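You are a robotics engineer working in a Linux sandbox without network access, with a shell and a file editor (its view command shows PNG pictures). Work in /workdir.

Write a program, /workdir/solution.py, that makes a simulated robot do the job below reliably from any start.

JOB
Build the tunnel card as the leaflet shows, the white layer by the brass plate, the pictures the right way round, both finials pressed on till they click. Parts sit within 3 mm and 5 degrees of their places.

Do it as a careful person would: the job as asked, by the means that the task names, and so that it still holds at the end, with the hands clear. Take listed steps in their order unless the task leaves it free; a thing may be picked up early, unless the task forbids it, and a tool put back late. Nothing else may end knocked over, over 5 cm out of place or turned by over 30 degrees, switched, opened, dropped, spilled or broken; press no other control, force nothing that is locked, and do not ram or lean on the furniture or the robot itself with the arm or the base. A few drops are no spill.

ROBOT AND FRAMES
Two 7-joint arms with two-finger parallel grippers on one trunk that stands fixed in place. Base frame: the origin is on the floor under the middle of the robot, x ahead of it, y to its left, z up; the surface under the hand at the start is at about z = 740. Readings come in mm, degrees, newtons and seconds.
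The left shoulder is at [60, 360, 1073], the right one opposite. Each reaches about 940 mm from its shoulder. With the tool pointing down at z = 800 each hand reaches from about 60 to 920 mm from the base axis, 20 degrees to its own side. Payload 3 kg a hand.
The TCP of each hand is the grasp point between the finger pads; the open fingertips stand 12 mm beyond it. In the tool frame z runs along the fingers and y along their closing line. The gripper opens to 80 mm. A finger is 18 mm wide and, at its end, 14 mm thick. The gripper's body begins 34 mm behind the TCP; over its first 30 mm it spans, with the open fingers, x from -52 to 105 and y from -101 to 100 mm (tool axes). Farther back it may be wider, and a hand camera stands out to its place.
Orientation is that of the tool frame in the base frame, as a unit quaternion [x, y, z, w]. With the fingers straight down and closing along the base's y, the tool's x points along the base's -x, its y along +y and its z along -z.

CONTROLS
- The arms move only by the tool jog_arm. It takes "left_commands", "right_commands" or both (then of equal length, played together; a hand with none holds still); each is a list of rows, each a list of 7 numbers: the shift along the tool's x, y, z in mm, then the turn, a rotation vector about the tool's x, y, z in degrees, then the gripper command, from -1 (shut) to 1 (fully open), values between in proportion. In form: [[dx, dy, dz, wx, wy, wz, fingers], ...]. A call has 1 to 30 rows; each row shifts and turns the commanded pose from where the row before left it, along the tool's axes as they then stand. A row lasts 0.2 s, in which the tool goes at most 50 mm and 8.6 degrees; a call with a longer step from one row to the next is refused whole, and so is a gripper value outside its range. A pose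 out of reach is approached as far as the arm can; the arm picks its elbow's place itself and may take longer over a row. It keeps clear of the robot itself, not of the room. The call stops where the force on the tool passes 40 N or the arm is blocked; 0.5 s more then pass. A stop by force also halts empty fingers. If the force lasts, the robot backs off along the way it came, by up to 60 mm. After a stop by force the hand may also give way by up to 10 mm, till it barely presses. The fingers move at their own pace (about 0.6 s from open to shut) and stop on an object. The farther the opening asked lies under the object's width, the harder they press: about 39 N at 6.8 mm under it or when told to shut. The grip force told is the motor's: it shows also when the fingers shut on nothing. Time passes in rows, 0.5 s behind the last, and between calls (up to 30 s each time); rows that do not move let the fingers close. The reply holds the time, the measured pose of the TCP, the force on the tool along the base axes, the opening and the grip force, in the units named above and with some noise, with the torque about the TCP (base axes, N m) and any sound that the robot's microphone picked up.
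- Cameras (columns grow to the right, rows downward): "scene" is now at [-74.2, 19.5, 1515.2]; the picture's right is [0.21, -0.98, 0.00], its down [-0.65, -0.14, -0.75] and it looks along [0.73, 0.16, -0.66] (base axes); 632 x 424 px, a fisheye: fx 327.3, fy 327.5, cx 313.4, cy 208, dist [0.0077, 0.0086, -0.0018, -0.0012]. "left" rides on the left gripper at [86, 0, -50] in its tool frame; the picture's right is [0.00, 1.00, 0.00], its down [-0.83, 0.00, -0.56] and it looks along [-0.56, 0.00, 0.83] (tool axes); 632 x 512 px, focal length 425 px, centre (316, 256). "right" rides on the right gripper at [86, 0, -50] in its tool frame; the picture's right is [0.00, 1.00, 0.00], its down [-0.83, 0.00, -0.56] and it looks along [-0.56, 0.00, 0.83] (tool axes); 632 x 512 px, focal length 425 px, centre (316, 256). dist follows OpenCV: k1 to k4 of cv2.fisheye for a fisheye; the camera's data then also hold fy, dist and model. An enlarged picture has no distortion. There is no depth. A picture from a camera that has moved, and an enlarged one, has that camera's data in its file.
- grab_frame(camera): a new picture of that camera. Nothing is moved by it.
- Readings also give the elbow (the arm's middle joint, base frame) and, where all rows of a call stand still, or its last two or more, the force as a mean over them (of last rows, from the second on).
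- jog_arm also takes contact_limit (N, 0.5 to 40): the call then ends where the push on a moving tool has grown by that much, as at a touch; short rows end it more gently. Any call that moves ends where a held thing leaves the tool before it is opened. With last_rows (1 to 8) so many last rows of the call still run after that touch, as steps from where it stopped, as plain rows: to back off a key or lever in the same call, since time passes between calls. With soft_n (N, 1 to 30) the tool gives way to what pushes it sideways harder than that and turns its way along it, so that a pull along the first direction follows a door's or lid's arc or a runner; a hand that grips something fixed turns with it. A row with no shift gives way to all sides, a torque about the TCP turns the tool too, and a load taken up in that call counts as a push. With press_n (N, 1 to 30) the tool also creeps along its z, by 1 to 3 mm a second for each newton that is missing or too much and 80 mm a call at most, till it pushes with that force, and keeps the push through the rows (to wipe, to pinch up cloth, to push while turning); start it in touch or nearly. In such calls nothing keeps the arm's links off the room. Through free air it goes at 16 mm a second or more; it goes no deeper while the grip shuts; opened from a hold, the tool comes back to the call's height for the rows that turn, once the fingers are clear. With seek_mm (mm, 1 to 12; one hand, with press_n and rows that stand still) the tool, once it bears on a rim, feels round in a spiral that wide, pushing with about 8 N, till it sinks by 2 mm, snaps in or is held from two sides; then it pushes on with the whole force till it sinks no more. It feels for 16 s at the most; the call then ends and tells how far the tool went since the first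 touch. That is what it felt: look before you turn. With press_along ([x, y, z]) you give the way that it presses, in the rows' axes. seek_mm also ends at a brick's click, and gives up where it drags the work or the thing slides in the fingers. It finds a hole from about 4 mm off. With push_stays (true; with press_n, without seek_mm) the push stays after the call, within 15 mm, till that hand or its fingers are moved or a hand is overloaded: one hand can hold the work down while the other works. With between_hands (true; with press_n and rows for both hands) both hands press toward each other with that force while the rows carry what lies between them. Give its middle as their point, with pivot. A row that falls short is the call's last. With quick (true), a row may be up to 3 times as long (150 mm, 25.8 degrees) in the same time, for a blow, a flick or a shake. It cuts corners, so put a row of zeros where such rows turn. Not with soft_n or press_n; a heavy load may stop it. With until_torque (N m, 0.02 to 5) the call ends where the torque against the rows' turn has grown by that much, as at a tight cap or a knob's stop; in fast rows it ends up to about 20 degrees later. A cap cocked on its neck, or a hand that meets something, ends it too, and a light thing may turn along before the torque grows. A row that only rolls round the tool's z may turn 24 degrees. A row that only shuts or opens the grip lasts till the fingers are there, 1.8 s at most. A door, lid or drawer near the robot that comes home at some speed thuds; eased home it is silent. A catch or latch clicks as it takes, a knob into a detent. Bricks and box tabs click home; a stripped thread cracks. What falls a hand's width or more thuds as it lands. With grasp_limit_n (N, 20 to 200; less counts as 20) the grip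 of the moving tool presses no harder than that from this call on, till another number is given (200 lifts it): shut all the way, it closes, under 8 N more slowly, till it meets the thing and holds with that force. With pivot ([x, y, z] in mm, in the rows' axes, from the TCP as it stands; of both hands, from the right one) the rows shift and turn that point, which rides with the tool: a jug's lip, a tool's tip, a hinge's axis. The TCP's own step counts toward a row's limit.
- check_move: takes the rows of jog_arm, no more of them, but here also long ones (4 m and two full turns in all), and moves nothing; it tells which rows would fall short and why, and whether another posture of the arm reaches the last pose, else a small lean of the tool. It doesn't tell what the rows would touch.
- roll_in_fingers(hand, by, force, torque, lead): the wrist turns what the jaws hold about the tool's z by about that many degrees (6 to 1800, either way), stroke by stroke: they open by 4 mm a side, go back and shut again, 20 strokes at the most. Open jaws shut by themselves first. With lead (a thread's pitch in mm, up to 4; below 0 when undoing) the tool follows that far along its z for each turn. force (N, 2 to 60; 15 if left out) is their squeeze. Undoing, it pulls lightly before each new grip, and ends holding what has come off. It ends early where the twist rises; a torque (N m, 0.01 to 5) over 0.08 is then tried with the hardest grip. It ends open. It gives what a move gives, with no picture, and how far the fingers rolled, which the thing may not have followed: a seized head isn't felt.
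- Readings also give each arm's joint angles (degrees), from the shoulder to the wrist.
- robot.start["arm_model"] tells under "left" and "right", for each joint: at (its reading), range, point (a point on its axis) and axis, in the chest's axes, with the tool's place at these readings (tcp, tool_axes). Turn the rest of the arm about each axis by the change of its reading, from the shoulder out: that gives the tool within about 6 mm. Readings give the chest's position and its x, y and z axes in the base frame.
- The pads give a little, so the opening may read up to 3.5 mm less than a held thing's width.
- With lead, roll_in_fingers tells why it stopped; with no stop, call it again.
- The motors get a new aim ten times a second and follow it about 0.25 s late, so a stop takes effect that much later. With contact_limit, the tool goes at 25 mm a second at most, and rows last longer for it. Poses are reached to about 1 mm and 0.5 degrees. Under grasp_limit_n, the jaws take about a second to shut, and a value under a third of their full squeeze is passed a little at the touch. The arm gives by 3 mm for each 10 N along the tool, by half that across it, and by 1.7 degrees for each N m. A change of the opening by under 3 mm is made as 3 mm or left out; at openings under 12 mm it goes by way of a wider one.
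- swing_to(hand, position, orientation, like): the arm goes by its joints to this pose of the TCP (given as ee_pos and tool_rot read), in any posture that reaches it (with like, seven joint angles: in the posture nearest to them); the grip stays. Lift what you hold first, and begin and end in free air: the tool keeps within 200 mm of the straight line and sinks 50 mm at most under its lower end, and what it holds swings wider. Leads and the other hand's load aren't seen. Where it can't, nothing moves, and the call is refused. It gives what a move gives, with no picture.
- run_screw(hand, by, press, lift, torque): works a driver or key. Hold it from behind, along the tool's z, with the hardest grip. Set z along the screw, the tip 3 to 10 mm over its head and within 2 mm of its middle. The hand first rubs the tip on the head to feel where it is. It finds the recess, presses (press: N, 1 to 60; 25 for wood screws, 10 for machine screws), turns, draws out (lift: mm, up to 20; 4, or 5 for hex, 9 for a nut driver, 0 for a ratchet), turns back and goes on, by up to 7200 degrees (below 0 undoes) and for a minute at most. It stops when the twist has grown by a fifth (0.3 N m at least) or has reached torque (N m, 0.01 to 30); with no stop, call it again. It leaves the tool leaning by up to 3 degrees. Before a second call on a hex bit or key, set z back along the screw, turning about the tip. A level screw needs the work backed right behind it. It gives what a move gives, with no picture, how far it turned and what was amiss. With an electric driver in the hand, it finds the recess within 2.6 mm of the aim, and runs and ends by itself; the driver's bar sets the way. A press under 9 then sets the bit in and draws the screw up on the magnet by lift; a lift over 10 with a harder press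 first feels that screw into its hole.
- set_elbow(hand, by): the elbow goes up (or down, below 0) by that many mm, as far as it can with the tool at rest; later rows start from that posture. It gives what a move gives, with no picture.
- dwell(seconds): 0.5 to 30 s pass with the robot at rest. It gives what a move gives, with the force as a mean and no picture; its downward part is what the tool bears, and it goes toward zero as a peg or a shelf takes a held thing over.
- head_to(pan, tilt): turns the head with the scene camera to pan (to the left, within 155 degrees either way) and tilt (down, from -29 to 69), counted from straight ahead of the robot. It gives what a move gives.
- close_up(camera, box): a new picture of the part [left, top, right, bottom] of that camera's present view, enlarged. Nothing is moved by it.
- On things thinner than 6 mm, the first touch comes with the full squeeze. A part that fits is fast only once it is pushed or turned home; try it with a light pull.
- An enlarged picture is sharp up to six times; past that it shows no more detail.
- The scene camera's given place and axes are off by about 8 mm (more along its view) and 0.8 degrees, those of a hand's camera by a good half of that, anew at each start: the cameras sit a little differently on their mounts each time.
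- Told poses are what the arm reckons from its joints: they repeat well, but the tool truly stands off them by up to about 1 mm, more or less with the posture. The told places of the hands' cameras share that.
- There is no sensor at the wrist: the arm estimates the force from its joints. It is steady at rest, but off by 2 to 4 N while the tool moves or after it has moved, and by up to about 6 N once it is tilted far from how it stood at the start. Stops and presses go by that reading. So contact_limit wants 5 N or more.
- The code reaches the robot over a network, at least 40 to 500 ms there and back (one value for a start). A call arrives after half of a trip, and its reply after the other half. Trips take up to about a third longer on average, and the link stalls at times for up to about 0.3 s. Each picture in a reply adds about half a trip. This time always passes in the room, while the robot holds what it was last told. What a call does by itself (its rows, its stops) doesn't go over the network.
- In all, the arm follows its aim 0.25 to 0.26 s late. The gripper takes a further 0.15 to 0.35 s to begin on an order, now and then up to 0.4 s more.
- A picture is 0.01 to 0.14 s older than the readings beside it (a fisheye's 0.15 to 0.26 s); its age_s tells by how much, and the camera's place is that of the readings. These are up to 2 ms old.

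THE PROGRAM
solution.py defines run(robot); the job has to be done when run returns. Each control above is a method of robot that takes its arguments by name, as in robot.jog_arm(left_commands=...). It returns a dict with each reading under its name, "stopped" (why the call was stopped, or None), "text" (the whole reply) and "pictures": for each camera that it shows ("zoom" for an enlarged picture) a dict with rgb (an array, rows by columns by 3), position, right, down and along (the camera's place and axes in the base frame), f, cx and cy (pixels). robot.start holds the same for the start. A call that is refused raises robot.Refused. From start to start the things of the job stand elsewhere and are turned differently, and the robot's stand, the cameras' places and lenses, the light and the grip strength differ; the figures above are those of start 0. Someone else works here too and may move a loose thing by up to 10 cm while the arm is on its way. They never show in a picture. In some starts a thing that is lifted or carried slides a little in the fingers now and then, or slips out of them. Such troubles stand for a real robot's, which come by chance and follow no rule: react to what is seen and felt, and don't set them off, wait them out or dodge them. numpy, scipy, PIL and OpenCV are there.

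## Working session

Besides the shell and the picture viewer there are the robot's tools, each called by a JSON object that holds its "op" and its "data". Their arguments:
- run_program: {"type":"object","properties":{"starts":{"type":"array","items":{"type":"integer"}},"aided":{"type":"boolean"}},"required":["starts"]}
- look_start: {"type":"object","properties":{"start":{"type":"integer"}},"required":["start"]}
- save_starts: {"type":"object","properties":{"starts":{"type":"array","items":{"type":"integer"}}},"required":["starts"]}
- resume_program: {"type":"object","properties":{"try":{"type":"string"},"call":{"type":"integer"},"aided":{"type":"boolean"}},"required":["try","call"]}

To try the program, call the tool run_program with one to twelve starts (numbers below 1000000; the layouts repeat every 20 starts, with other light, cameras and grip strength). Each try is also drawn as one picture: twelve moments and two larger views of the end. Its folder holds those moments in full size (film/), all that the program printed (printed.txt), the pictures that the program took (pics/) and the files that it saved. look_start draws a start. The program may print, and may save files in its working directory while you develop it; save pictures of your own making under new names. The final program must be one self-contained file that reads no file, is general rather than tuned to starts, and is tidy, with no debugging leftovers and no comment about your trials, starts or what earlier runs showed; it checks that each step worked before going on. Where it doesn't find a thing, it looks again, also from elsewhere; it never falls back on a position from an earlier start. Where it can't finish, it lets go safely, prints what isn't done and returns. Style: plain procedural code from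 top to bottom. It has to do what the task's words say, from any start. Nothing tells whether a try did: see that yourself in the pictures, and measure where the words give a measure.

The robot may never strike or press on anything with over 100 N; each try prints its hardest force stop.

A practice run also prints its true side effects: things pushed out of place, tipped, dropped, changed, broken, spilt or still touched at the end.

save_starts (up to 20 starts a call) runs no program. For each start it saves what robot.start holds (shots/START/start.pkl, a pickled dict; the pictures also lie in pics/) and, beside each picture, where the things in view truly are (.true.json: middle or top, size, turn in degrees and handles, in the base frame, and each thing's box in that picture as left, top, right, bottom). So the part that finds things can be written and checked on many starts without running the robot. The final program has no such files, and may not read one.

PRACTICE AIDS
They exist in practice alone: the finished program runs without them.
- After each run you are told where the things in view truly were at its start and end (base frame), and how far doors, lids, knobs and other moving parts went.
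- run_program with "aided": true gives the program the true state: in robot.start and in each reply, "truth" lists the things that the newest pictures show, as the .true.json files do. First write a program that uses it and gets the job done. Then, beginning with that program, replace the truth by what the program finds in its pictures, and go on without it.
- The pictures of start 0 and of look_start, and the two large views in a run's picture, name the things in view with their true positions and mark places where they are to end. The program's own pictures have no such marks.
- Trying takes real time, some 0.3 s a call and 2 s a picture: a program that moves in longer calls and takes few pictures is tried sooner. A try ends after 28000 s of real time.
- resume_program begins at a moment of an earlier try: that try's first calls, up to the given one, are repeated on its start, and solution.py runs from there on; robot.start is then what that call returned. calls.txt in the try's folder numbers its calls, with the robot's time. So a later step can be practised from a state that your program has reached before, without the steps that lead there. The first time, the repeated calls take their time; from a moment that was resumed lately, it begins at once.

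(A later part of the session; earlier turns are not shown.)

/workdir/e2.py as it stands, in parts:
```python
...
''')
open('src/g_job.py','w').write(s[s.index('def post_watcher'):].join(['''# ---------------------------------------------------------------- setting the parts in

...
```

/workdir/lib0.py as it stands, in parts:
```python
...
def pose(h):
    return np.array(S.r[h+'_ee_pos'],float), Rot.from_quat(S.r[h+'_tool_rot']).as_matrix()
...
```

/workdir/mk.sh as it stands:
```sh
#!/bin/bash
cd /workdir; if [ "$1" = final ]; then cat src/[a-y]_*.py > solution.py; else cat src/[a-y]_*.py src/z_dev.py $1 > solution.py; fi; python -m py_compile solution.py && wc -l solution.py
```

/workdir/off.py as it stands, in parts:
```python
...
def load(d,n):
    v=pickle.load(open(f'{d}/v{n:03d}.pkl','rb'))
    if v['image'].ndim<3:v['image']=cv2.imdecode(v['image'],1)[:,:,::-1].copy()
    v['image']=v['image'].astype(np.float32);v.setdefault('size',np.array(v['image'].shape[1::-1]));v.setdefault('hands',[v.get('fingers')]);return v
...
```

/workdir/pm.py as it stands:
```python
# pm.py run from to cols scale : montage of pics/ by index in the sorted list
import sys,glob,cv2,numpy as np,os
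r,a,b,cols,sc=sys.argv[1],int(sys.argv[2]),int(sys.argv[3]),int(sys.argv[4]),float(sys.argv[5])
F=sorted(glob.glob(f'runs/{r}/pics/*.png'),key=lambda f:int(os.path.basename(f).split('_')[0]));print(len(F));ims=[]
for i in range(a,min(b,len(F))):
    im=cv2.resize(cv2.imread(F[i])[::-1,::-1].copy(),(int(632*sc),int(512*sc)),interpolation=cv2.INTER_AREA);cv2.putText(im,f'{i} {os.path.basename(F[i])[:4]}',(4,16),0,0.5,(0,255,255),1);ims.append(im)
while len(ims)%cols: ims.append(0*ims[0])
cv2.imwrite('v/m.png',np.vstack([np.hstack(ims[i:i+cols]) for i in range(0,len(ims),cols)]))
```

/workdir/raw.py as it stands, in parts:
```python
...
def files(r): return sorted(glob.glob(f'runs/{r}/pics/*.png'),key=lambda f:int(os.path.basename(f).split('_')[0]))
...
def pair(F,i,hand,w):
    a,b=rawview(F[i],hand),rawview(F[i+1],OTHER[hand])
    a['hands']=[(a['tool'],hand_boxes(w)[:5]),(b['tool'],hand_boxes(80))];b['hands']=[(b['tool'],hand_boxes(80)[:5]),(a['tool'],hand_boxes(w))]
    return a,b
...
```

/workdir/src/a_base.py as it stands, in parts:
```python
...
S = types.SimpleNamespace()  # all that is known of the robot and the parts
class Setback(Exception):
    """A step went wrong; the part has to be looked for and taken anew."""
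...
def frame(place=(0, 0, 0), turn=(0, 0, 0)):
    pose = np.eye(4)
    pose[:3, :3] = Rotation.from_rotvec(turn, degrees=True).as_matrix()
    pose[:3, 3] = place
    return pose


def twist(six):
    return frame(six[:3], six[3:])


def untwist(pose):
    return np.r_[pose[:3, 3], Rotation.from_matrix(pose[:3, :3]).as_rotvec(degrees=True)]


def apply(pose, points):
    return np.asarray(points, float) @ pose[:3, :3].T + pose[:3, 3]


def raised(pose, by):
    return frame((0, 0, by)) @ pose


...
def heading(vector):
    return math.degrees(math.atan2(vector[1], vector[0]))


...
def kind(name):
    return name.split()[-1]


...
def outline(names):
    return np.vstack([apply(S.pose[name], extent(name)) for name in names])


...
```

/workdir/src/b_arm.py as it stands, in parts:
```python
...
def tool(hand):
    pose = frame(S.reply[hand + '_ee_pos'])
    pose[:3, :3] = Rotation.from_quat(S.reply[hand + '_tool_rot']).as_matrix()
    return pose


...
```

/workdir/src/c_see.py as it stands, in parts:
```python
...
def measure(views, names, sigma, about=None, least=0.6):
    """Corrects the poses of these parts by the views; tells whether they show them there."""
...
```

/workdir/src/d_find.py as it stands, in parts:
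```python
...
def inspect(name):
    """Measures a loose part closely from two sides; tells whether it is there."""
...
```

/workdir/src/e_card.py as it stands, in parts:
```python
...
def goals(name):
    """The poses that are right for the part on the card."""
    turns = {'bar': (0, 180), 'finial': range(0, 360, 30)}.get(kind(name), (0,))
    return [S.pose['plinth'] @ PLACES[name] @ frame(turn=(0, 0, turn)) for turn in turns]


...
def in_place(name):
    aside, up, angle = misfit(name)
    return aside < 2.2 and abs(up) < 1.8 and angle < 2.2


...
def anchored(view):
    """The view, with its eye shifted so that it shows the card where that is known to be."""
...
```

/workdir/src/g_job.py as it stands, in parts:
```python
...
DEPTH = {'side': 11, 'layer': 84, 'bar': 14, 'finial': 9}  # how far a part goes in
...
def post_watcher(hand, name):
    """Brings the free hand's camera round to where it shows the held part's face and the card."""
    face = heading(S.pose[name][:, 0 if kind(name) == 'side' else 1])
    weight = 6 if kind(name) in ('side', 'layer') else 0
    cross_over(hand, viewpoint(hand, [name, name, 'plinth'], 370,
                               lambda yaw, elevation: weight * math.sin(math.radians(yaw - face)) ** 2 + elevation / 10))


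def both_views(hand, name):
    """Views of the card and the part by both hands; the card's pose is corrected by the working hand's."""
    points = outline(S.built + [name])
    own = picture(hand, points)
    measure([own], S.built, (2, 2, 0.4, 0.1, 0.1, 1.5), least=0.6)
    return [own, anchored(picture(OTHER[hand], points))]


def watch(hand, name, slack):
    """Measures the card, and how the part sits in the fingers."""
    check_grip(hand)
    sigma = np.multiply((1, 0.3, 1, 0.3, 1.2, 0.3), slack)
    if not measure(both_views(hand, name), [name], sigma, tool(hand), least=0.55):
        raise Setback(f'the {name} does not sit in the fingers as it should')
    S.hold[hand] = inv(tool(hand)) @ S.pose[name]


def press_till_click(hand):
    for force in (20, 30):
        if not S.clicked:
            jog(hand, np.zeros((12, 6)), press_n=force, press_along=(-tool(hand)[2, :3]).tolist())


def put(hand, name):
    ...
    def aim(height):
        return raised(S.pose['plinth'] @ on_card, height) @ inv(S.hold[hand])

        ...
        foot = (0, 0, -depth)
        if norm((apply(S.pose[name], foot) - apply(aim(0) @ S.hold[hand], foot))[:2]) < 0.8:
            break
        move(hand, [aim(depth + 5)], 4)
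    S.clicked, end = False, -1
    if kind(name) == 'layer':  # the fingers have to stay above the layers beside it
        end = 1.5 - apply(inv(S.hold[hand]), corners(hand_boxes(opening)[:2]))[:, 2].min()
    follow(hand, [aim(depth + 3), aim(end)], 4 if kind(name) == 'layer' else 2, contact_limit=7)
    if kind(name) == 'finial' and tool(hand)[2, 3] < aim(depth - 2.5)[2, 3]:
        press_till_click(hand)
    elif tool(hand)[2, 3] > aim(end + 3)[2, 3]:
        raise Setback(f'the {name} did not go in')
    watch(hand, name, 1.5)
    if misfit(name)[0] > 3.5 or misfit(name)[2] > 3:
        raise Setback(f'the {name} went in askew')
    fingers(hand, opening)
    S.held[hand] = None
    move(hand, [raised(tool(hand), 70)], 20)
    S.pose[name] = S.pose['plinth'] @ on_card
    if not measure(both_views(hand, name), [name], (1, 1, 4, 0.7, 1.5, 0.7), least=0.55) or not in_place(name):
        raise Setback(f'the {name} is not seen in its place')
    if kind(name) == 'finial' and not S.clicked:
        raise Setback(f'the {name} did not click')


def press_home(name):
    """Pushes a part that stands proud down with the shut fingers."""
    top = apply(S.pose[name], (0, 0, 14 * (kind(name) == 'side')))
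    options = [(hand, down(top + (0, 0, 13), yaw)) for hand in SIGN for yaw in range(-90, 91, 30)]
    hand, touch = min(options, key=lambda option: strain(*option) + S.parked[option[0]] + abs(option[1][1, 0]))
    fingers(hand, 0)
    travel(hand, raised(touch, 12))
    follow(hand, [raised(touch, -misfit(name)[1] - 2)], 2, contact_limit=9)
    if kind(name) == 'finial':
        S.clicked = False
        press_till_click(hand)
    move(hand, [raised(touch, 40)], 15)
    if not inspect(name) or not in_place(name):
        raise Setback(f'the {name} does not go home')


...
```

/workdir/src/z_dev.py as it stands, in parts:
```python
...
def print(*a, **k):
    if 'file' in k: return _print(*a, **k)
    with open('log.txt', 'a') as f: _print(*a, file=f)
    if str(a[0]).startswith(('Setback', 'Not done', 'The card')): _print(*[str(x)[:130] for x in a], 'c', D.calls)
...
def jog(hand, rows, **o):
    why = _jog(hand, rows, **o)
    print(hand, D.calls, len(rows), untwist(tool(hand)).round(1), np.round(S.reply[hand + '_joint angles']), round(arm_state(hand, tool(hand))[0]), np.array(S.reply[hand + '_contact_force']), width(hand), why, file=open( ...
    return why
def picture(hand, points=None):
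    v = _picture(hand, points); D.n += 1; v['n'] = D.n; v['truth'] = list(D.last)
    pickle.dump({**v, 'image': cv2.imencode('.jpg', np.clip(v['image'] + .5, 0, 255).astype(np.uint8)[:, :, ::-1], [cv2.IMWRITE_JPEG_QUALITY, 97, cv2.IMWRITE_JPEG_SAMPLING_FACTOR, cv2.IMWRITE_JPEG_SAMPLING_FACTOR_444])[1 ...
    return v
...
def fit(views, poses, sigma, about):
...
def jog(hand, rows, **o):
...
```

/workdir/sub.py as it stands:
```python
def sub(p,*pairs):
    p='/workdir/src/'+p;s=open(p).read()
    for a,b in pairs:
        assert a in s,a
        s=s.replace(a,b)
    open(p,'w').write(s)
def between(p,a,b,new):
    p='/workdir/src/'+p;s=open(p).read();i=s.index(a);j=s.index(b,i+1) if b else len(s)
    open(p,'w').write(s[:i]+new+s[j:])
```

```bash
cd /workdir; python pm.py 027_start205 104 144 8 0.31
```

```text
172
```

View /workdir/v/m.png

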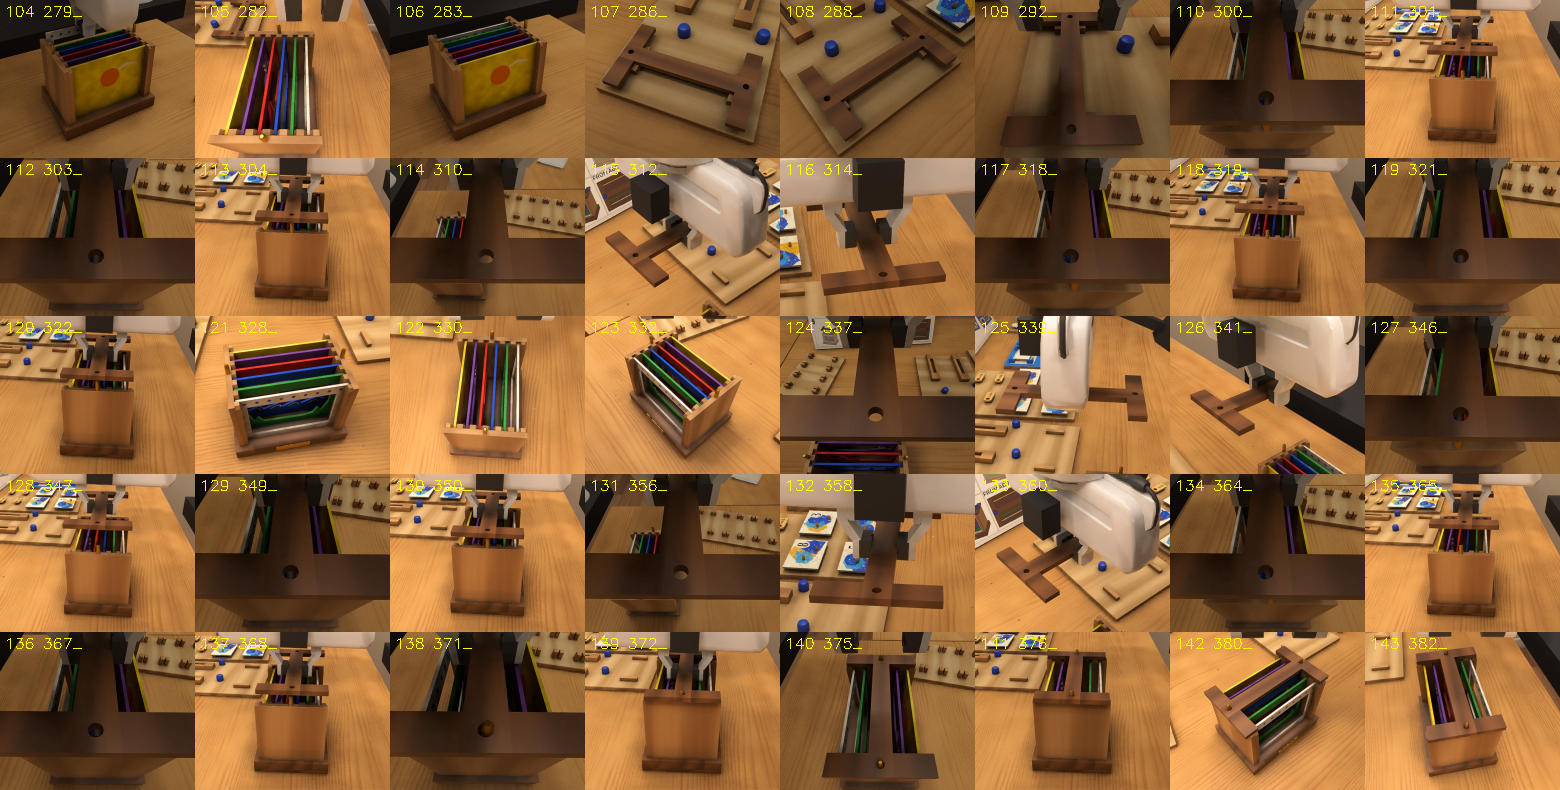

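```bash
cd /workdir; cat > t38.py <<'E'
from off import *
import re,multiprocessing as mp
cases=[]
for d in sorted(glob.glob('runs/028*')+glob.glob('runs/026*')):
    L=open(d+'/log.txt').read().split('\n')
    for i,l in enumerate(L):
        if l.startswith('  put'):
            for x in L[i+1:i+5]:
                if m:=re.match(r'\s+v\[(\d+), (\d+)\] (\w+ \w+) ',x): cases.append((d,int(m[1]),int(m[2]),m[3]));break
def one(c):
    d,i,j,name=c;a,b=load(d,i),load(d,j);S.pose=dict(b['poses']);S.built=b['built'];b=anchored(b);T=a['hands'][0][0];p0=S.pose[name]
    base=np.multiply((1,.3,1,.3,1.2,.3),4);tight=base*(1,.4,1,1,1,1);rng=np.random.default_rng(i);R=[]
    for k in range(5):
        p=T@twist(rng.normal(size=6)*(2,1,2,1,1.5,1)*(k>0))@inv(T)@p0;row=[]
        m,sh=fit([a,b],{name:p},base,T);row.append((sh,m@p))
        for y in (0,2,-2):
            q=T@frame((0,y,0))@inv(T)@p;m,sh=fit([a,b],{name:q},tight,T);row.append((sh,m@q))
        R.append(row)
    ref=max((o for row in R for o in row),key=lambda o:o[0]);foot=(0,0,-DEPTH[kind(name)])
    err=lambda o:norm((apply(o[1],foot)-apply(ref[1],foot))[:2])
    return d[-3:],i,name,ref[0],[[(o[0],err(o)) for o in row] for row in R]
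if __name__=='__main__':
    cases=cases[::2];print(len(cases))
    with mp.Pool(2) as P: out=P.map(one,cases)
    pickle.dump(out,open('v/t38.pkl','wb'))
E
export OMP_NUM_THREADS=1 OPENBLAS_NUM_THREADS=1; time python t38.py
```

```text
61multiprocessing.pool.RemoteTraceback: 
"""
Traceback (most recent call last):
  File "/workdir/t38.py", line 11, in one
    d,i,j,name=c;a,b=load(d,i),load(d,j);S.pose=dict(b['poses']);S.built=b['built'];b=anchored(b);T=a['hands'][0][0];p0=S.pose[name]
                                                                                      ~~~~~~~~^^^
  File "/workdir/solution.py", line 1084, in anchored
    raise Setback('the card does not look as it should')
solution.Setback: the card does not look as it should
"""

The above exception was the direct cause of the following exception:

Traceback (most recent call last):
  File "/workdir/t38.py", line 24, in <module>
    with mp.Pool(2) as P: out=P.map(one,cases)
                              ~~~~~^^^^^^^^^^^
solution.Setback: the card does not look as it should

real	1m19.666s
user	2m24.723s
sys	0m1.957s
```

```bash
cd /workdir; sed -i "s/S.built=b\['built'\];b=anchored(b);T=/S.built=b['built']\n    try: b=anchored(b)\n    except Setback: return None\n    T=/" t38.py; export OMP_NUM_THREADS=1 OPENBLAS_NUM_THREADS=1; python t38.py; cat > t39.py <<'E'
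import pickle,numpy as np,collections
out=[o for o in pickle.load(open('v/t38.pkl','rb')) if o]
T=collections.defaultdict(list)
for run,i,name,ref,R in out:
    for row in R:
        old=row[0][1];new=max(row[1:],key=lambda o:o[0])[1];two=max([row[0],row[2],row[3]],key=lambda o:o[0])[1]
        T[name.split()[-1]].append((old,row[1][1],new,two))
        if max(old,new)>2: print(run,i,name,'%.2f'%ref,' '.join('%.2f/%.1f'%o for o in row))
for k,v in T.items(): print(k,len(v),(np.array(v)>2).mean(0).round(3),(np.array(v)>1).mean(0).round(3))
E
python t39.py
```

```text
61
133 171 green layer 0.89 0.86/3.1 0.86/3.0 0.70/2.7 0.84/2.6
133 171 green layer 0.89 0.86/3.2 0.85/3.3 0.67/10.1 0.82/2.4
133 171 green layer 0.89 0.88/3.2 0.82/3.8 0.60/10.1 0.83/2.8
133 171 green layer 0.89 0.87/3.1 0.87/3.0 0.64/10.0 0.84/2.8
133 171 green layer 0.89 0.88/3.0 0.86/2.9 0.85/3.1 0.89/0.0
134 130 green layer 0.89 0.82/2.8 0.85/0.3 0.84/0.0 0.82/2.8
135 89 yellow layer 0.88 0.83/3.8 0.87/0.0 0.84/0.9 0.83/3.8
135 185 white layer 0.99 0.78/4.4 0.98/0.0 0.95/0.3 0.77/4.3
135 226 first finial 0.65 0.18/18.3 0.27/34.5 0.21/34.2 0.24/17.5
135 226 first finial 0.65 0.54/14.2 0.54/14.2 0.31/39.3 0.00/25.3
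135 226 first finial 0.65 0.23/19.7 0.30/21.0 0.65/0.0 0.30/16.6
135 226 first finial 0.65 0.50/9.4 0.48/9.4 0.34/22.4 0.45/9.4
135 226 first finial 0.65 0.17/18.0 0.19/18.0 0.59/4.8 0.55/4.7
136 72 purple layer 0.51 0.00/10.2 0.00/10.2 0.00/11.2 0.00/9.4
136 72 purple layer 0.51 0.00/9.6 0.00/9.6 0.37/9.0 0.00/8.6
136 72 purple layer 0.51 0.00/16.6 0.51/0.0 0.50/6.7 0.00/15.2
136 72 purple layer 0.51 0.00/8.6 0.00/8.6 0.28/11.2 0.45/11.0
136 72 purple layer 0.51 0.35/7.6 0.48/3.9 0.00/10.6 0.28/3.9
136 133 green layer 0.77 0.73/2.4 0.77/2.1 0.74/3.0 0.67/3.3
136 133 green layer 0.77 0.76/2.0 0.76/0.6 0.74/1.9 0.61/2.4
136 133 green layer 0.77 0.75/3.0 0.69/3.3 0.75/5.9 0.76/2.7
136 133 green layer 0.77 0.77/2.1 0.76/1.0 0.76/2.4 0.62/2.4
137 96 red layer 0.61 0.52/5.6 0.45/5.3 0.44/4.8 0.57/4.5
137 96 red layer 0.61 0.58/4.5 0.44/4.3 0.47/19.6 0.48/14.7
137 96 red layer 0.61 0.46/4.7 0.52/4.9 0.43/4.9 0.61/0.0
137 96 red layer 0.61 0.55/4.4 0.54/2.9 0.43/8.6 0.56/4.4
137 96 red layer 0.61 0.47/2.4 0.48/4.2 0.43/9.4 0.51/4.5
137 171 green layer 0.82 0.71/4.2 0.79/5.4 0.62/5.9 0.77/5.7
137 171 green layer 0.82 0.73/3.3 0.68/7.0 0.70/4.4 0.73/3.9
137 171 green layer 0.82 0.67/7.2 0.67/7.2 0.69/10.1 0.69/7.1
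137 171 green layer 0.82 0.67/5.4 0.65/5.4 0.60/6.3 0.68/7.4
138 123 white layer 0.92 0.87/3.9 0.87/4.1 0.90/4.5 0.90/6.1
138 123 white layer 0.92 0.87/3.9 0.89/4.2 0.92/0.0 0.90/4.9
138 123 white layer 0.92 0.89/6.2 0.90/4.9 0.90/4.2 0.88/5.9
138 123 white layer 0.92 0.89/4.6 0.88/4.9 0.88/4.6 0.90/6.2
138 123 white layer 0.92 0.90/4.9 0.90/4.9 0.90/4.5 0.90/8.9
138 156 first finial 0.47 0.28/14.1 0.28/13.7 0.21/13.2 0.34/6.2
138 156 first finial 0.47 0.31/10.4 0.29/5.3 0.34/12.5 0.29/14.9
138 156 first finial 0.47 0.34/12.7 0.33/6.0 0.27/12.6 0.36/14.5
211 20 first side 0.90 0.72/4.4 0.72/4.4 0.63/3.9 0.66/4.6
214 81 blue layer 0.85 0.83/3.0 0.73/3.3 0.81/0.1 0.81/3.0
side 65 [0.015 0.015 0.015 0.015] [0.046 0.123 0.031 0.015]
layer 160 [0.2   0.175 0.144 0.162] [0.206 0.219 0.188 0.181]
bar 15 [0. 0. 0. 0.] [0. 0. 0. 0.]
finial 60 [0.133 0.133 0.117 0.117] [0.133 0.133 0.117 0.117]
```

```bash
cd /workdir; ls runs/028_start205/s0* | tr '\n' ' '; cat > t40.py <<'E'
from raw import *
st=sorted(glob.glob('runs/028_start205/s0*.pkl'))[8]
vars(S).update(pickle.load(open(st,'rb')));print(S.built)
F=files('027_start205');name='top bar'
hold=None
for i,slack in ((110,4),(112,1.5),(117,4),(119,1.5),(127,4),(129,1.5),(134,4),(136,1.5),(138,1.5)):
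    a,b=pair(F,i,'right',20)
    g=min(goals(name),key=lambda g:norm(untwist(inv(g)@S.pose[name])[3:]))
    if hold is None: hold=inv(a['tool'])@raised(g,39)
    S.pose[name]=a['tool']@hold;p0=S.pose['plinth']
    ok=measure([a],S.built,(2,2,.4,.1,.1,1.5),least=.6)
    b=anchored(b)
    m,sh=fit([a,b],{name:S.pose[name]},np.multiply((1,.3,1,.3,1.2,.3),slack),a['tool']);S.pose[name]=m@S.pose[name];hold=inv(a['tool'])@S.pose[name]
    g=min(goals(name),key=lambda g:norm(untwist(inv(g)@S.pose[name])[3:]))
    print(i,ok,untwist(S.pose['plinth']).round(1),'%.2f'%sh,'vs goal',untwist(inv(g)@S.pose[name]).round(1),'hold',untwist(hold@frame(turn=(180,0,0))).round(1))
E
python t40.py
```

```text
runs/028_start205/s0036.pkl runs/028_start205/s0062.pkl runs/028_start205/s0090.pkl runs/028_start205/s0116.pkl runs/028_start205/s0142.pkl runs/028_start205/s0168.pkl runs/028_start205/s0194.pkl runs/028_start205/s0220.pkl runs/028_start205/s0246.pkl runs/028_start205/s0273.pkl runs/028_start205/s0300.pkl runs/028_start205/s0328.pkl ['plinth', 'first side', 'second side', 'yellow layer', 'purple layer', 'red layer', 'blue layer', 'green layer', 'white layer']
110 True [431.   29.2 760.1   0.1   0.1 -90.6] 0.98 vs goal [-0.6  0.4 39.6 -0.5  0.2 -0.1] hold [-0.   0.5  0.3 -0.7 -0.1  0.1]
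112 True [431.1  29.1 760.1   0.1   0.1 -90.7] 0.98 vs goal [-0.3  0.4 19.   0.1 -0.4  0. ] hold [-0.   0.5  0.3 -0.6  0.   0.1]
117 True [431.   28.9 760.2   0.1   0.1 -90.6] 0.99 vs goal [-0.5 -2.5 39.9  0.1  0.9  0.2] hold [-0.   0.5  0.3 -0.9 -0.   0.1]
119 True [431.1  28.9 760.1   0.    0.1 -90.7] 0.99 vs goal [-0.6  0.3 18.8  0.1  0.3 -0.3] hold [ 0.   0.5  0.2 -0.9  0.   0.2]
127 True [431.3  29.  760.1   0.    0.  -90.7] 0.95 vs goal [-0.9  1.5 40.1  0.   0.5  0.2] hold [-0.   0.6  0.3 -1.2  0.   0.2]
129 True [431.1  29.1 760.2  -0.    0.  -90.9] 0.99 vs goal [-0.8  0.2 19.1  0.1 -0.1 -0.1] hold [-0.   0.5  0.4 -1.1  0.2  0.2]
134 True [431.   28.9 760.2  -0.    0.  -90.7] 0.96 vs goal [ 1.6 -3.2 39.6 -0.1  0.6  0.2] hold [-0.   0.5  0.2 -1.2  0.   0.2]
136 True [431.1  29.  760.1  -0.    0.  -90.8] 0.98 vs goal [ 0.6 -1.5 19.2 -0.1 -0.  -0.2] hold [ 0.   0.5  0.3 -1.2  0.1  0.2]
138 True [431.1  29.1 760.2  -0.    0.1 -90.8] 0.98 vs goal [ 0.4 -0.7  2.6  0.2  0.   0.1] hold [ 0.   0.5  0.1 -1.1  0.   0.3]
```

```bash
cd /workdir; python - <<'E'
from sub import *
sub('g_job.py',
("""    face = heading(S.pose[name][:, 0 if kind(name) == 'side' else 1])
    weight = 6 if kind(name) in ('side', 'layer') else 0
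""","""    face = heading(S.pose[name][:, 0 if kind(name) == 'side' else 1])
    weight = {'bar': 3, 'finial': 0}.get(kind(name), 6)
"""),
('''def both_views(hand, name):
    """Views of the card and the part by both hands; the card's pose is corrected by the working hand's."""
    points = outline(S.built + [name])
    own = picture(hand, points)
    measure([own], S.built, (2, 2, 0.4, 0.1, 0.1, 1.5), least=0.6)
''','''def both_views(hand, name, slack):
    """Views of the card and the part by both hands; the card's pose is corrected by the working hand's."""
    points = outline(S.built + [name])
    own = picture(hand, points)
    measure([own], S.built, (slack / 2, slack / 2, 0.4, 0.1, 0.1, slack / 3), least=0.6)
'''),
('''    sigma = np.multiply((1, 0.3, 1, 0.3, 1.2, 0.3), slack)
    if not measure(both_views(hand, name), [name], sigma, tool(hand), least=0.55):
        raise Setback(f'the {name} does not sit in the fingers as it should')
    S.hold[hand] = inv(tool(hand)) @ S.pose[name]


def press_till_click(hand):
    for force in (20, 30):
        if not S.clicked:
            jog(hand, np.zeros((12, 6)), press_n=force, press_along=(-tool(hand)[2, :3]).tolist())
''','''    views, options = both_views(hand, name, slack), []
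    sigma = (slack, 0.5, slack, 0.3 * slack, 1.2 * slack, 0.3 * slack)
    for aside in (0, 2, -2):  # the edges of one face are easily taken for those of the other
        pose = tool(hand) @ frame((0, aside, 0)) @ S.hold[hand]
        motion, share = fit(views, {name: pose}, sigma, tool(hand))
        options.append((share - abs(aside) / 100, motion @ pose))
    share, pose = max(options, key=lambda option: option[0])
    if share < 0.55:
        raise Setback(f'the {name} does not sit in the fingers as it should')
    S.pose[name], S.hold[hand] = pose, inv(tool(hand)) @ pose


def press_down(hand, force, **options):
    jog(hand, np.zeros((12, 6)), press_n=force, press_along=(-tool(hand)[2, :3]).tolist(), **options)


def press_till_click(hand):
    for force in (20, 30):
        if not S.clicked:
            press_down(hand, force)
'''),
("""    if kind(name) == 'finial' and tool(hand)[2, 3] < aim(depth - 2.5)[2, 3]:
""","""    if kind(name) != 'layer' and tool(hand)[2, 3] > aim(depth - 2.5)[2, 3]:  # it bears on a rim: feel round for the way in
        press_down(hand, 8, seek_mm=3)
    if kind(name) == 'finial' and tool(hand)[2, 3] < aim(depth - 2.5)[2, 3]:
"""),
("""    S.pose[name] = S.pose['plinth'] @ on_card
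    if not measure(both_views(hand, name), [name],""","""    views = both_views(hand, name, 4)
    S.pose[name] = S.pose['plinth'] @ on_card
    if not measure(views, [name],"""),
("""    if not inspect(name) or not in_place(name):
        raise Setback(f'the {name} does not go home')
""","""    if not (S.clicked and kind(name) == 'finial' or inspect(name) and in_place(name)):
        raise Setback(f'the {name} does not go home')
"""))
E
cat > src/r8.py <<'E'
_follow = follow
_r = np.random.default_rng(5)
def follow(hand, poses, step=40, **o):
    if o.get('contact_limit') == 7 and kind(S.held[hand]) != 'layer' and not S.setbacks:
        a = _r.uniform(0, 7); d = 2.2 * np.array([math.cos(a), math.sin(a), 0]); print('    [offset]', d)
        poses = [frame(d) @ p for p in poses]
    return _follow(hand, poses, step, **o)
_pd = press_down
def press_down(hand, force, **o):
    t = tool(hand); _pd(hand, force, **o)
    print('    [press]', o, (tool(hand) - t)[:3, 3], S.reply['text'][:400].replace('\n', ' | ') if o else '')
E
./mk.sh src/r8.py
```

```text
1697 solution.py
```

{"op": "run_program", "data": {"starts": [210,205], "aided": true}}

```text
start 210: the program ran to its end; ended at 719 s after 341 calls; force stops 0; side effects: none; picture: runs/029_start210/film.png
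truly, at the start (base frame, mm): tunnel card plinth middle [685.0, 45.0, 750.0], turned -2.0 degrees; yellow sky layer middle [575.0, 244.0, 791.0], turned -76.0 degrees; purple cliff layer middle [697.0, 274.0, 791.0], turned -76.0 degrees; red boat layer middle [493.0, 224.0, 791.0], turned -76.0 degrees; blue wave layer middle [615.0, 254.0, 791.0], turned -76.0 degrees; green dune layer middle [535.0, 235.0, 791.0], turned -76.0 degrees; white window layer middle [654.0, 264.0, 791.0], turned -76.0 degrees; grooved side middle [665.0, -111.0, 806.0], turned -92.0 degrees; grooved side middle [663.0, -191.0, 806.0], turned -92.0 degrees; top bar middle [518.0, -147.0, 760.0], turned -92.0 degrees; blue finial middle [754.0, -57.0, 747.0], turned 84.0 degrees; blue finial middle [576.0, -173.0, 756.0], turned -92.0 degrees; number five card middle [608.0, -303.0, 762.0], turned -90.0 degrees; frame rest middle [596.0, -149.0, 750.0], turned -92.0 degrees; number eight card middle [694.0, -303.0, 762.0], turned -90.0 degrees; wish tag middle [762.0, -314.0, 758.0], turned -90.0 degrees
truly, at the end (base frame, mm): tunnel card plinth middle [688.0, 46.0, 750.0], turned -2.0 degrees; yellow sky layer middle [690.0, 81.0, 802.0], turned -1.0 degrees; purple cliff layer middle [689.0, 67.0, 802.0], turned -1.0 degrees; red boat layer middle [689.0, 53.0, 802.0], turned -1.0 degrees; blue wave layer middle [688.0, 39.0, 802.0], turned -1.0 degrees; green dune layer middle [688.0, 25.0, 802.0], turned -1.0 degrees; white window layer middle [687.0, 11.0, 802.0], turned -1.0 degrees; grooved side middle [626.0, 48.0, 805.0], turned -2.0 degrees; grooved side middle [750.0, 44.0, 805.0], turned 178.0 degrees; top bar middle [688.0, 46.0, 851.0], turned -1.0 degrees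; blue finial middle [624.0, 48.0, 862.0], turned 83.0 degrees; blue finial middle [752.0, 44.0, 862.0], turned -154.0 degrees; number nine card middle [608.0, -415.0, 762.0], turned -90.0 degrees; number three card middle [694.0, -415.0, 762.0], turned -90.0 degrees; number five card middle [608.0, -303.0, 762.0], turned -90.0 degrees; card rest middle [700.0, -359.0, 748.0], turned -90.0 degrees
The card is built. c 341
end t 718.9 real 1278 calls 341

start 205: the program ran to its end; ended at 863 s after 388 calls; force stops 0; side effects: none; picture: runs/029_start205/film.png
truly, at the start (base frame, mm): tunnel card plinth middle [432.0, 29.0, 750.0], turned -91.0 degrees; yellow sky layer middle [621.0, 209.0, 791.0], turned -103.0 degrees; purple cliff layer middle [744.0, 181.0, 791.0], turned -103.0 degrees; red boat layer middle [540.0, 228.0, 791.0], turned -103.0 degrees; blue wave layer middle [662.0, 200.0, 791.0], turned -103.0 degrees; green dune layer middle [582.0, 218.0, 791.0], turned -103.0 degrees; white window layer middle [701.0, 191.0, 791.0], turned -103.0 degrees; grooved side middle [698.0, -163.0, 806.0], turned -92.0 degrees; grooved side middle [695.0, -243.0, 806.0], turned -92.0 degrees; top bar middle [551.0, -197.0, 760.0], turned -92.0 degrees; blue finial middle [610.0, -175.0, 756.0], turned -92.0 degrees; blue finial middle [630.0, -268.0, 756.0], turned -176.0 degrees; frame rest middle [629.0, -200.0, 750.0], turned -92.0 degrees; number five card middle [558.0, -353.0, 762.0], turned -90.0 degrees; layer stand middle [642.0, 205.0, 751.0], turned -103.0 degrees; number eight card middle [644.0, -353.0, 762.0], turned -90.0 degrees
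truly, at the end (base frame, mm): tunnel card plinth middle [433.0, 29.0, 750.0], turned -91.0 degrees; yellow sky layer middle [468.0, 29.0, 802.0], turned -91.0 degrees; purple cliff layer middle [454.0, 29.0, 802.0], turned -91.0 degrees; red boat layer middle [440.0, 29.0, 802.0], turned -91.0 degrees; blue wave layer middle [426.0, 29.0, 802.0], turned -91.0 degrees; green dune layer middle [412.0, 30.0, 802.0], turned -91.0 degrees; white window layer middle [398.0, 30.0, 802.0], turned -91.0 degrees; grooved side middle [434.0, 90.0, 805.0], turned -91.0 degrees; grooved side middle [431.0, -33.0, 805.0], turned 89.0 degrees; top bar middle [432.0, 28.0, 851.0], turned -91.0 degrees; blue finial middle [434.0, 93.0, 862.0], turned 176.0 degrees; blue finial middle [431.0, -35.0, 862.0], turned 105.0 degrees; number nine card middle [558.0, -465.0, 762.0], turned -90.0 degrees; number three card middle [644.0, -465.0, 762.0], turned -90.0 degrees; number five card middle [558.0, -353.0, 762.0], turned -90.0 degrees; card rest middle [650.0, -409.0, 748.0], turned -90.0 degrees
Setback: the second side did not go in c 85
Setback: the top bar did not go in c 292
The card is built. c 388
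end t 863.1 real 1514 calls 388
```

```bash
cd /workdir && ls runs | tail -8 && grep -h "\[press\]\|\[offset\]" runs/029*/log.txt | head -60; cat mk.sh
```

```text
027_start214
027_start215
028_start205
028_start210
028_start211
028_start214
029_start205
029_start210
    [offset] [ 1.75 -1.33  0.  ]
    [offset] [ 1.78 -1.29  0.  ]
    [press] {'seek_mm': 3} [-1.3  0.2 -2.7] t: 222.2 | left_ee_pos: [477.6, 244.5, 989.4] | left_tool_rot: [0.755, 0.616, -0.174, 0.139] | left_contact_force: [-0.5, -0.1, -0.6] | left_mean force: [-0.33, -0.36, -0.19] | left_wrist_torque: [0.14, -0.05, 0.02] | left_width: 80.0 | left_grip_force: 0.0 | left_joint angles: [36.5, -12.8, -28.8, 145.4, 25.6, 50.6, -110.4] | left_elbow: [84.2, 392.0, 1397.0] | right_ee_pos: [432.8, -33.8, 850.5] | right_tool_rot: [0.
    [offset] [-1.97 -0.99  0.  ]
    [offset] [-0.92  2.    0.  ]
    [press] {'seek_mm': 3} [-0.4 -1.6 -5.6] t: 761.6 | left_ee_pos: [614.5, 232.9, 1029.7] | left_tool_rot: [0.889, 0.399, -0.204, 0.092] | left_contact_force: [-1.0, -0.1, 1.8] | left_mean force: [-0.94, 0.13, 1.67] | left_wrist_torque: [0.19, -0.1, 0.07] | left_width: 13.0 | left_grip_force: 0.0 | left_joint angles: [15.5, 14.6, -10.2, 104.8, 23.7, 78.0, -134.9] | left_elbow: [217.0, 332.0, 1358.1] | right_ee_pos: [433.4, 93.2, 869.3] | right_tool_rot: [0.01, 
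    [press] {} [ 0.7  1.6 -1.4] 
    [offset] [2.05 0.81 0.  ]
    [press] {'seek_mm': 3} [-2.2  0.2 -5.4] t: 823.1 | left_ee_pos: [615.3, 149.7, 999.9] | left_tool_rot: [0.934, 0.278, -0.215, 0.062] | left_contact_force: [0.3, -1.4, 1.4] | left_mean force: [0.38, -1.51, 1.24] | left_wrist_torque: [0.29, -0.16, -0.06] | left_width: 13.0 | left_grip_force: 0.1 | left_joint angles: [16.6, 22.0, -2.0, 97.9, 19.9, 79.0, -139.3] | left_elbow: [246.9, 307.0, 1335.1] | right_ee_pos: [431.3, -34.1, 868.7] | right_tool_rot: [1.0, -0
    [press] {} [ 0.6  0.9 -2.5] 
    [offset] [ 1.75 -1.33  0.  ]
    [press] {'seek_mm': 3} [ 1.3  1.1 -9.5] t: 162.0 | left_ee_pos: [667.3, 317.7, 1019.7] | left_tool_rot: [0.671, 0.707, -0.156, 0.161] | left_contact_force: [0.6, 0.3, 0.7] | left_mean force: [-0.02, -0.26, 0.32] | left_wrist_torque: [0.05, 0.11, -0.08] | left_width: 80.0 | left_grip_force: 0.1 | left_joint angles: [-7.1, 13.8, 4.9, 109.9, 28.9, 59.8, -104.8] | left_elbow: [214.8, 372.0, 1360.1] | right_ee_pos: [626.3, 48.1, 842.7] | right_tool_rot: [-0.694, 
    [offset] [ 1.78 -1.29  0.  ]
    [offset] [-1.97 -0.99  0.  ]
    [offset] [-0.92  2.    0.  ]
    [press] {'seek_mm': 3} [ 1.7 -3.4 -5.6] t: 622.8 | left_ee_pos: [601.9, 306.0, 1029.4] | left_tool_rot: [0.568, 0.792, -0.131, 0.181] | left_contact_force: [0.7, 0.7, -1.1] | left_mean force: [0.23, 0.59, -0.43] | left_wrist_torque: [-0.13, -0.11, 0.0] | left_width: 12.8 | left_grip_force: 0.2 | left_joint angles: [1.7, -0.7, -1.6, 128.8, 33.4, 48.4, -93.0] | left_elbow: [138.9, 360.2, 1390.0] | right_ee_pos: [625.1, 47.3, 869.7] | right_tool_rot: [0.916, -0
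    [press] {} [ 0.9  0.8 -1.3] 
    [offset] [2.05 0.81 0.  ]
    [press] {'seek_mm': 3} [-4.2  0.2 -5.5] t: 684.1 | left_ee_pos: [522.6, 192.9, 998.6] | left_tool_rot: [0.343, 0.912, -0.077, 0.209] | left_contact_force: [1.5, 1.3, -1.1] | left_mean force: [1.72, 1.75, -1.25] | left_wrist_torque: [-0.15, 0.06, -0.18] | left_width: 12.8 | left_grip_force: 0.1 | left_joint angles: [16.7, -10.6, 4.5, 150.2, 30.5, 18.3, -47.3] | left_elbow: [79.8, 346.9, 1399.0] | right_ee_pos: [750.2, 44.2, 869.4] | right_tool_rot: [-0.241, 0
    [press] {} [ 2.8 -0.1 -1.4] 
#!/bin/bash
cd /workdir; if [ "$1" = final ]; then cat src/[a-y]_*.py > solution.py; else cat src/[a-y]_*.py src/z_dev.py $1 > solution.py; fi; python -m py_compile solution.py && wc -l solution.py
```

```bash
cd /workdir && cat src/g_job.py
```

```text
# ---------------------------------------------------------------- setting the parts in

DEPTH = {'side': 11, 'layer': 84, 'bar': 14, 'finial': 9}  # how far a part goes in
PATIENCE = 8  # setbacks in a row before the job is given up


def post_watcher(hand, name):
    """Brings the free hand's camera round to where it shows the held part's face and the card."""
    face = heading(S.pose[name][:, 0 if kind(name) == 'side' else 1])
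    weight = {'bar': 3, 'finial': 0}.get(kind(name), 6)
    cross_over(hand, viewpoint(hand, [name, name, 'plinth'], 370,
                               lambda yaw, elevation: weight * math.sin(math.radians(yaw - face)) ** 2 + elevation / 10))


def both_views(hand, name, slack):
    """Views of the card and the part by both hands; the card's pose is corrected by the working hand's."""
    points = outline(S.built + [name])
    own = picture(hand, points)
    measure([own], S.built, (slack / 2, slack / 2, 0.4, 0.1, 0.1, slack / 3), least=0.6)
    return [own, anchored(picture(OTHER[hand], points))]


def watch(hand, name, slack):
    """Measures the card, and how the part sits in the fingers."""
    check_grip(hand)
    views, options = both_views(hand, name, slack), []
    sigma = (slack, 0.5, slack, 0.3 * slack, 1.2 * slack, 0.3 * slack)
    for aside in (0, 2, -2):  # the edges of one face are easily taken for those of the other
        pose = tool(hand) @ frame((0, aside, 0)) @ S.hold[hand]
        motion, share = fit(views, {name: pose}, sigma, tool(hand))
        options.append((share - abs(aside) / 100, motion @ pose))
    share, pose = max(options, key=lambda option: option[0])
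    if share < 0.55:
        raise Setback(f'the {name} does not sit in the fingers as it should')
    S.pose[name], S.hold[hand] = pose, inv(tool(hand)) @ pose


def press_down(hand, force, **options):
    jog(hand, np.zeros((12, 6)), press_n=force, press_along=(-tool(hand)[2, :3]).tolist(), **options)


def press_till_click(hand):
    for force in (20, 30):
        if not S.clicked:
            press_down(hand, force)


def put(hand, name):
    """Sets the held part in its place, with the other hand's camera looking on."""
    depth, opening = DEPTH[kind(name)], S.thickness[hand] + 10
    on_card = inv(S.pose['plinth']) @ best_goal(hand, name, inv(S.hold[hand]))[0]
    on_card = frame((*S.rng.normal(size=2) * min(0.2 * S.setbacks, 0.6), 0)) @ on_card

    def aim(height):
        return raised(S.pose['plinth'] @ on_card, height) @ inv(S.hold[hand])

    if not travel(hand, aim(depth + 25)):
        raise Setback(f'the arm does not reach the place of the {name}')
    post_watcher(OTHER[hand], name)
    watch(hand, name, 4)
    move(hand, [aim(depth + 25), aim(depth + 5)], 8)
    for _ in range(3):
        watch(hand, name, 1.5)
        foot = (0, 0, -depth)
        if norm((apply(S.pose[name], foot) - apply(aim(0) @ S.hold[hand], foot))[:2]) < 0.8:
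            break
        move(hand, [aim(depth + 5)], 4)
    S.clicked, end = False, -1
    if kind(name) == 'layer':  # the fingers have to stay above the layers beside it
        end = 1.5 - apply(inv(S.hold[hand]), corners(hand_boxes(opening)[:2]))[:, 2].min()
    follow(hand, [aim(depth + 3), aim(end)], 4 if kind(name) == 'layer' else 2, contact_limit=7)
    if kind(name) != 'layer' and tool(hand)[2, 3] > aim(depth - 2.5)[2, 3]:  # it bears on a rim: feel round for the way in
        press_down(hand, 8, seek_mm=3)
    if kind(name) == 'finial' and tool(hand)[2, 3] < aim(depth - 2.5)[2, 3]:
        press_till_click(hand)
    elif tool(hand)[2, 3] > aim(end + 3)[2, 3]:
        raise Setback(f'the {name} did not go in')
    watch(hand, name, 1.5)
    if misfit(name)[0] > 3.5 or misfit(name)[2] > 3:
        raise Setback(f'the {name} went in askew')
    fingers(hand, opening)
    S.held[hand] = None
    move(hand, [raised(tool(hand), 70)], 20)
    views = both_views(hand, name, 4)
    S.pose[name] = S.pose['plinth'] @ on_card
    if not measure(views, [name], (1, 1, 4, 0.7, 1.5, 0.7), least=0.55) or not in_place(name):
        raise Setback(f'the {name} is not seen in its place')
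    if kind(name) == 'finial' and not S.clicked:
        raise Setback(f'the {name} did not click')


def press_home(name):
    """Pushes a part that stands proud down with the shut fingers."""
    top = apply(S.pose[name], (0, 0, 14 * (kind(name) == 'side')))
    options = [(hand, down(top + (0, 0, 13), yaw)) for hand in SIGN for yaw in range(-90, 91, 30)]
    hand, touch = min(options, key=lambda option: strain(*option) + S.parked[option[0]] + abs(option[1][1, 0]))
    fingers(hand, 0)
    travel(hand, raised(touch, 12))
    follow(hand, [raised(touch, -misfit(name)[1] - 2)], 2, contact_limit=9)
    if kind(name) == 'finial':
        S.clicked = False
        press_till_click(hand)
    move(hand, [raised(touch, 40)], 15)
    if not (S.clicked and kind(name) == 'finial' or inspect(name) and in_place(name)):
        raise Setback(f'the {name} does not go home')


def build_in(name):
    """Brings one part into its place, from wherever it now is."""
    for _ in range(10):
        hand = next((hand for hand in SIGN if S.held[hand] == name), None)
        if not hand:
            locate(name)
            aside, up, angle = misfit(name)
            if in_place(name) and kind(name) != 'finial':
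                return
            if aside < 3 and angle < 4 and up < 12 and S.setbacks < 3:
                return press_home(name)
            take(name)
        elif not S.sure:
            study(hand, name)
        elif best_goal(hand, name, inv(S.hold[hand]))[1] < 60:
            return put(hand, name)
        elif kind(name) == 'finial':
            set_down(hand)
        else:
            hand_over(hand, name)
    raise Setback(f'the {name} could not be brought into the right grip')


def take_note_of_losses():
    """Opens a hand that has lost its part; that may have fallen back to where it was taken from, or into its place."""
    for hand, name in S.held.items():
        if name:
            jog(hand, np.zeros((2, 6)))
        if name and not gripping(hand):
            fell = S.pose.pop(name)
            S.hints[name], S.held[hand], S.searches = [fell], None, 0
            S.pose.update({name: pose for pose in (S.rested, goals(name)[0]) if norm((pose - fell)[:2, 3]) < 50})
            fingers(hand, width(hand) + 14)


def work():
    """Builds part after part, looking the card over after trouble and at the end; tells whether it is complete."""
    troubled = False
    for _ in range(60):
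        name = next((name for name in PLACES if name not in S.built), None)
        try:
            if S.setbacks:
                take_note_of_losses()
            if not S.built:
                take_stock()
            elif not name or (troubled and S.setbacks in (0, 2, 5)):
                audit()
                troubled = False
                if len(S.built) == len(PLACES):
                    return True
                continue
            else:
                build_in(name)
                S.built.append(name)
                settle_card(S.pose['plinth'])
            S.setbacks, S.searches, S.tried = 0, 0, []
        except (Setback, S.robot.Refused) as trouble:
            print('Setback:', trouble)
            S.setbacks, S.sure, troubled = S.setbacks + 1, False, bool(S.built)
            if S.setbacks > PATIENCE:
                break
    return False


def stand_clear():
    """Lays down whatever is still held and takes both hands away from the card."""
    for hand in [*SIGN] * 2:
        try:
            take_note_of_losses()
            if S.held[hand]:
                set_down(hand)
            park(hand)
        except (Setback, S.robot.Refused) as trouble:
            print('Setback:', trouble)


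def run(robot):
    S.robot, S.reply, S.rng = robot, robot.start, np.random.default_rng(0)
    S.grip, S.mount_error = {hand: 1.0 for hand in SIGN}, {hand: np.eye(4) for hand in SIGN}
    S.parked, S.held = {hand: False for hand in SIGN}, {hand: None for hand in SIGN}
    S.hold, S.thickness, S.pose, S.table_colour, S.hints = {}, {}, {}, {}, collections.defaultdict(list)
    S.built, S.tried, S.clicked, S.setbacks, S.searches = [], [], False, 0, 0
    complete = work()
    stand_clear()
    missing = [name for name in list(PLACES)[1:] if name not in S.built] or ['the last look over the card']
    print('The card is built.' if complete else 'Not done: ' + ', '.join(missing))
```

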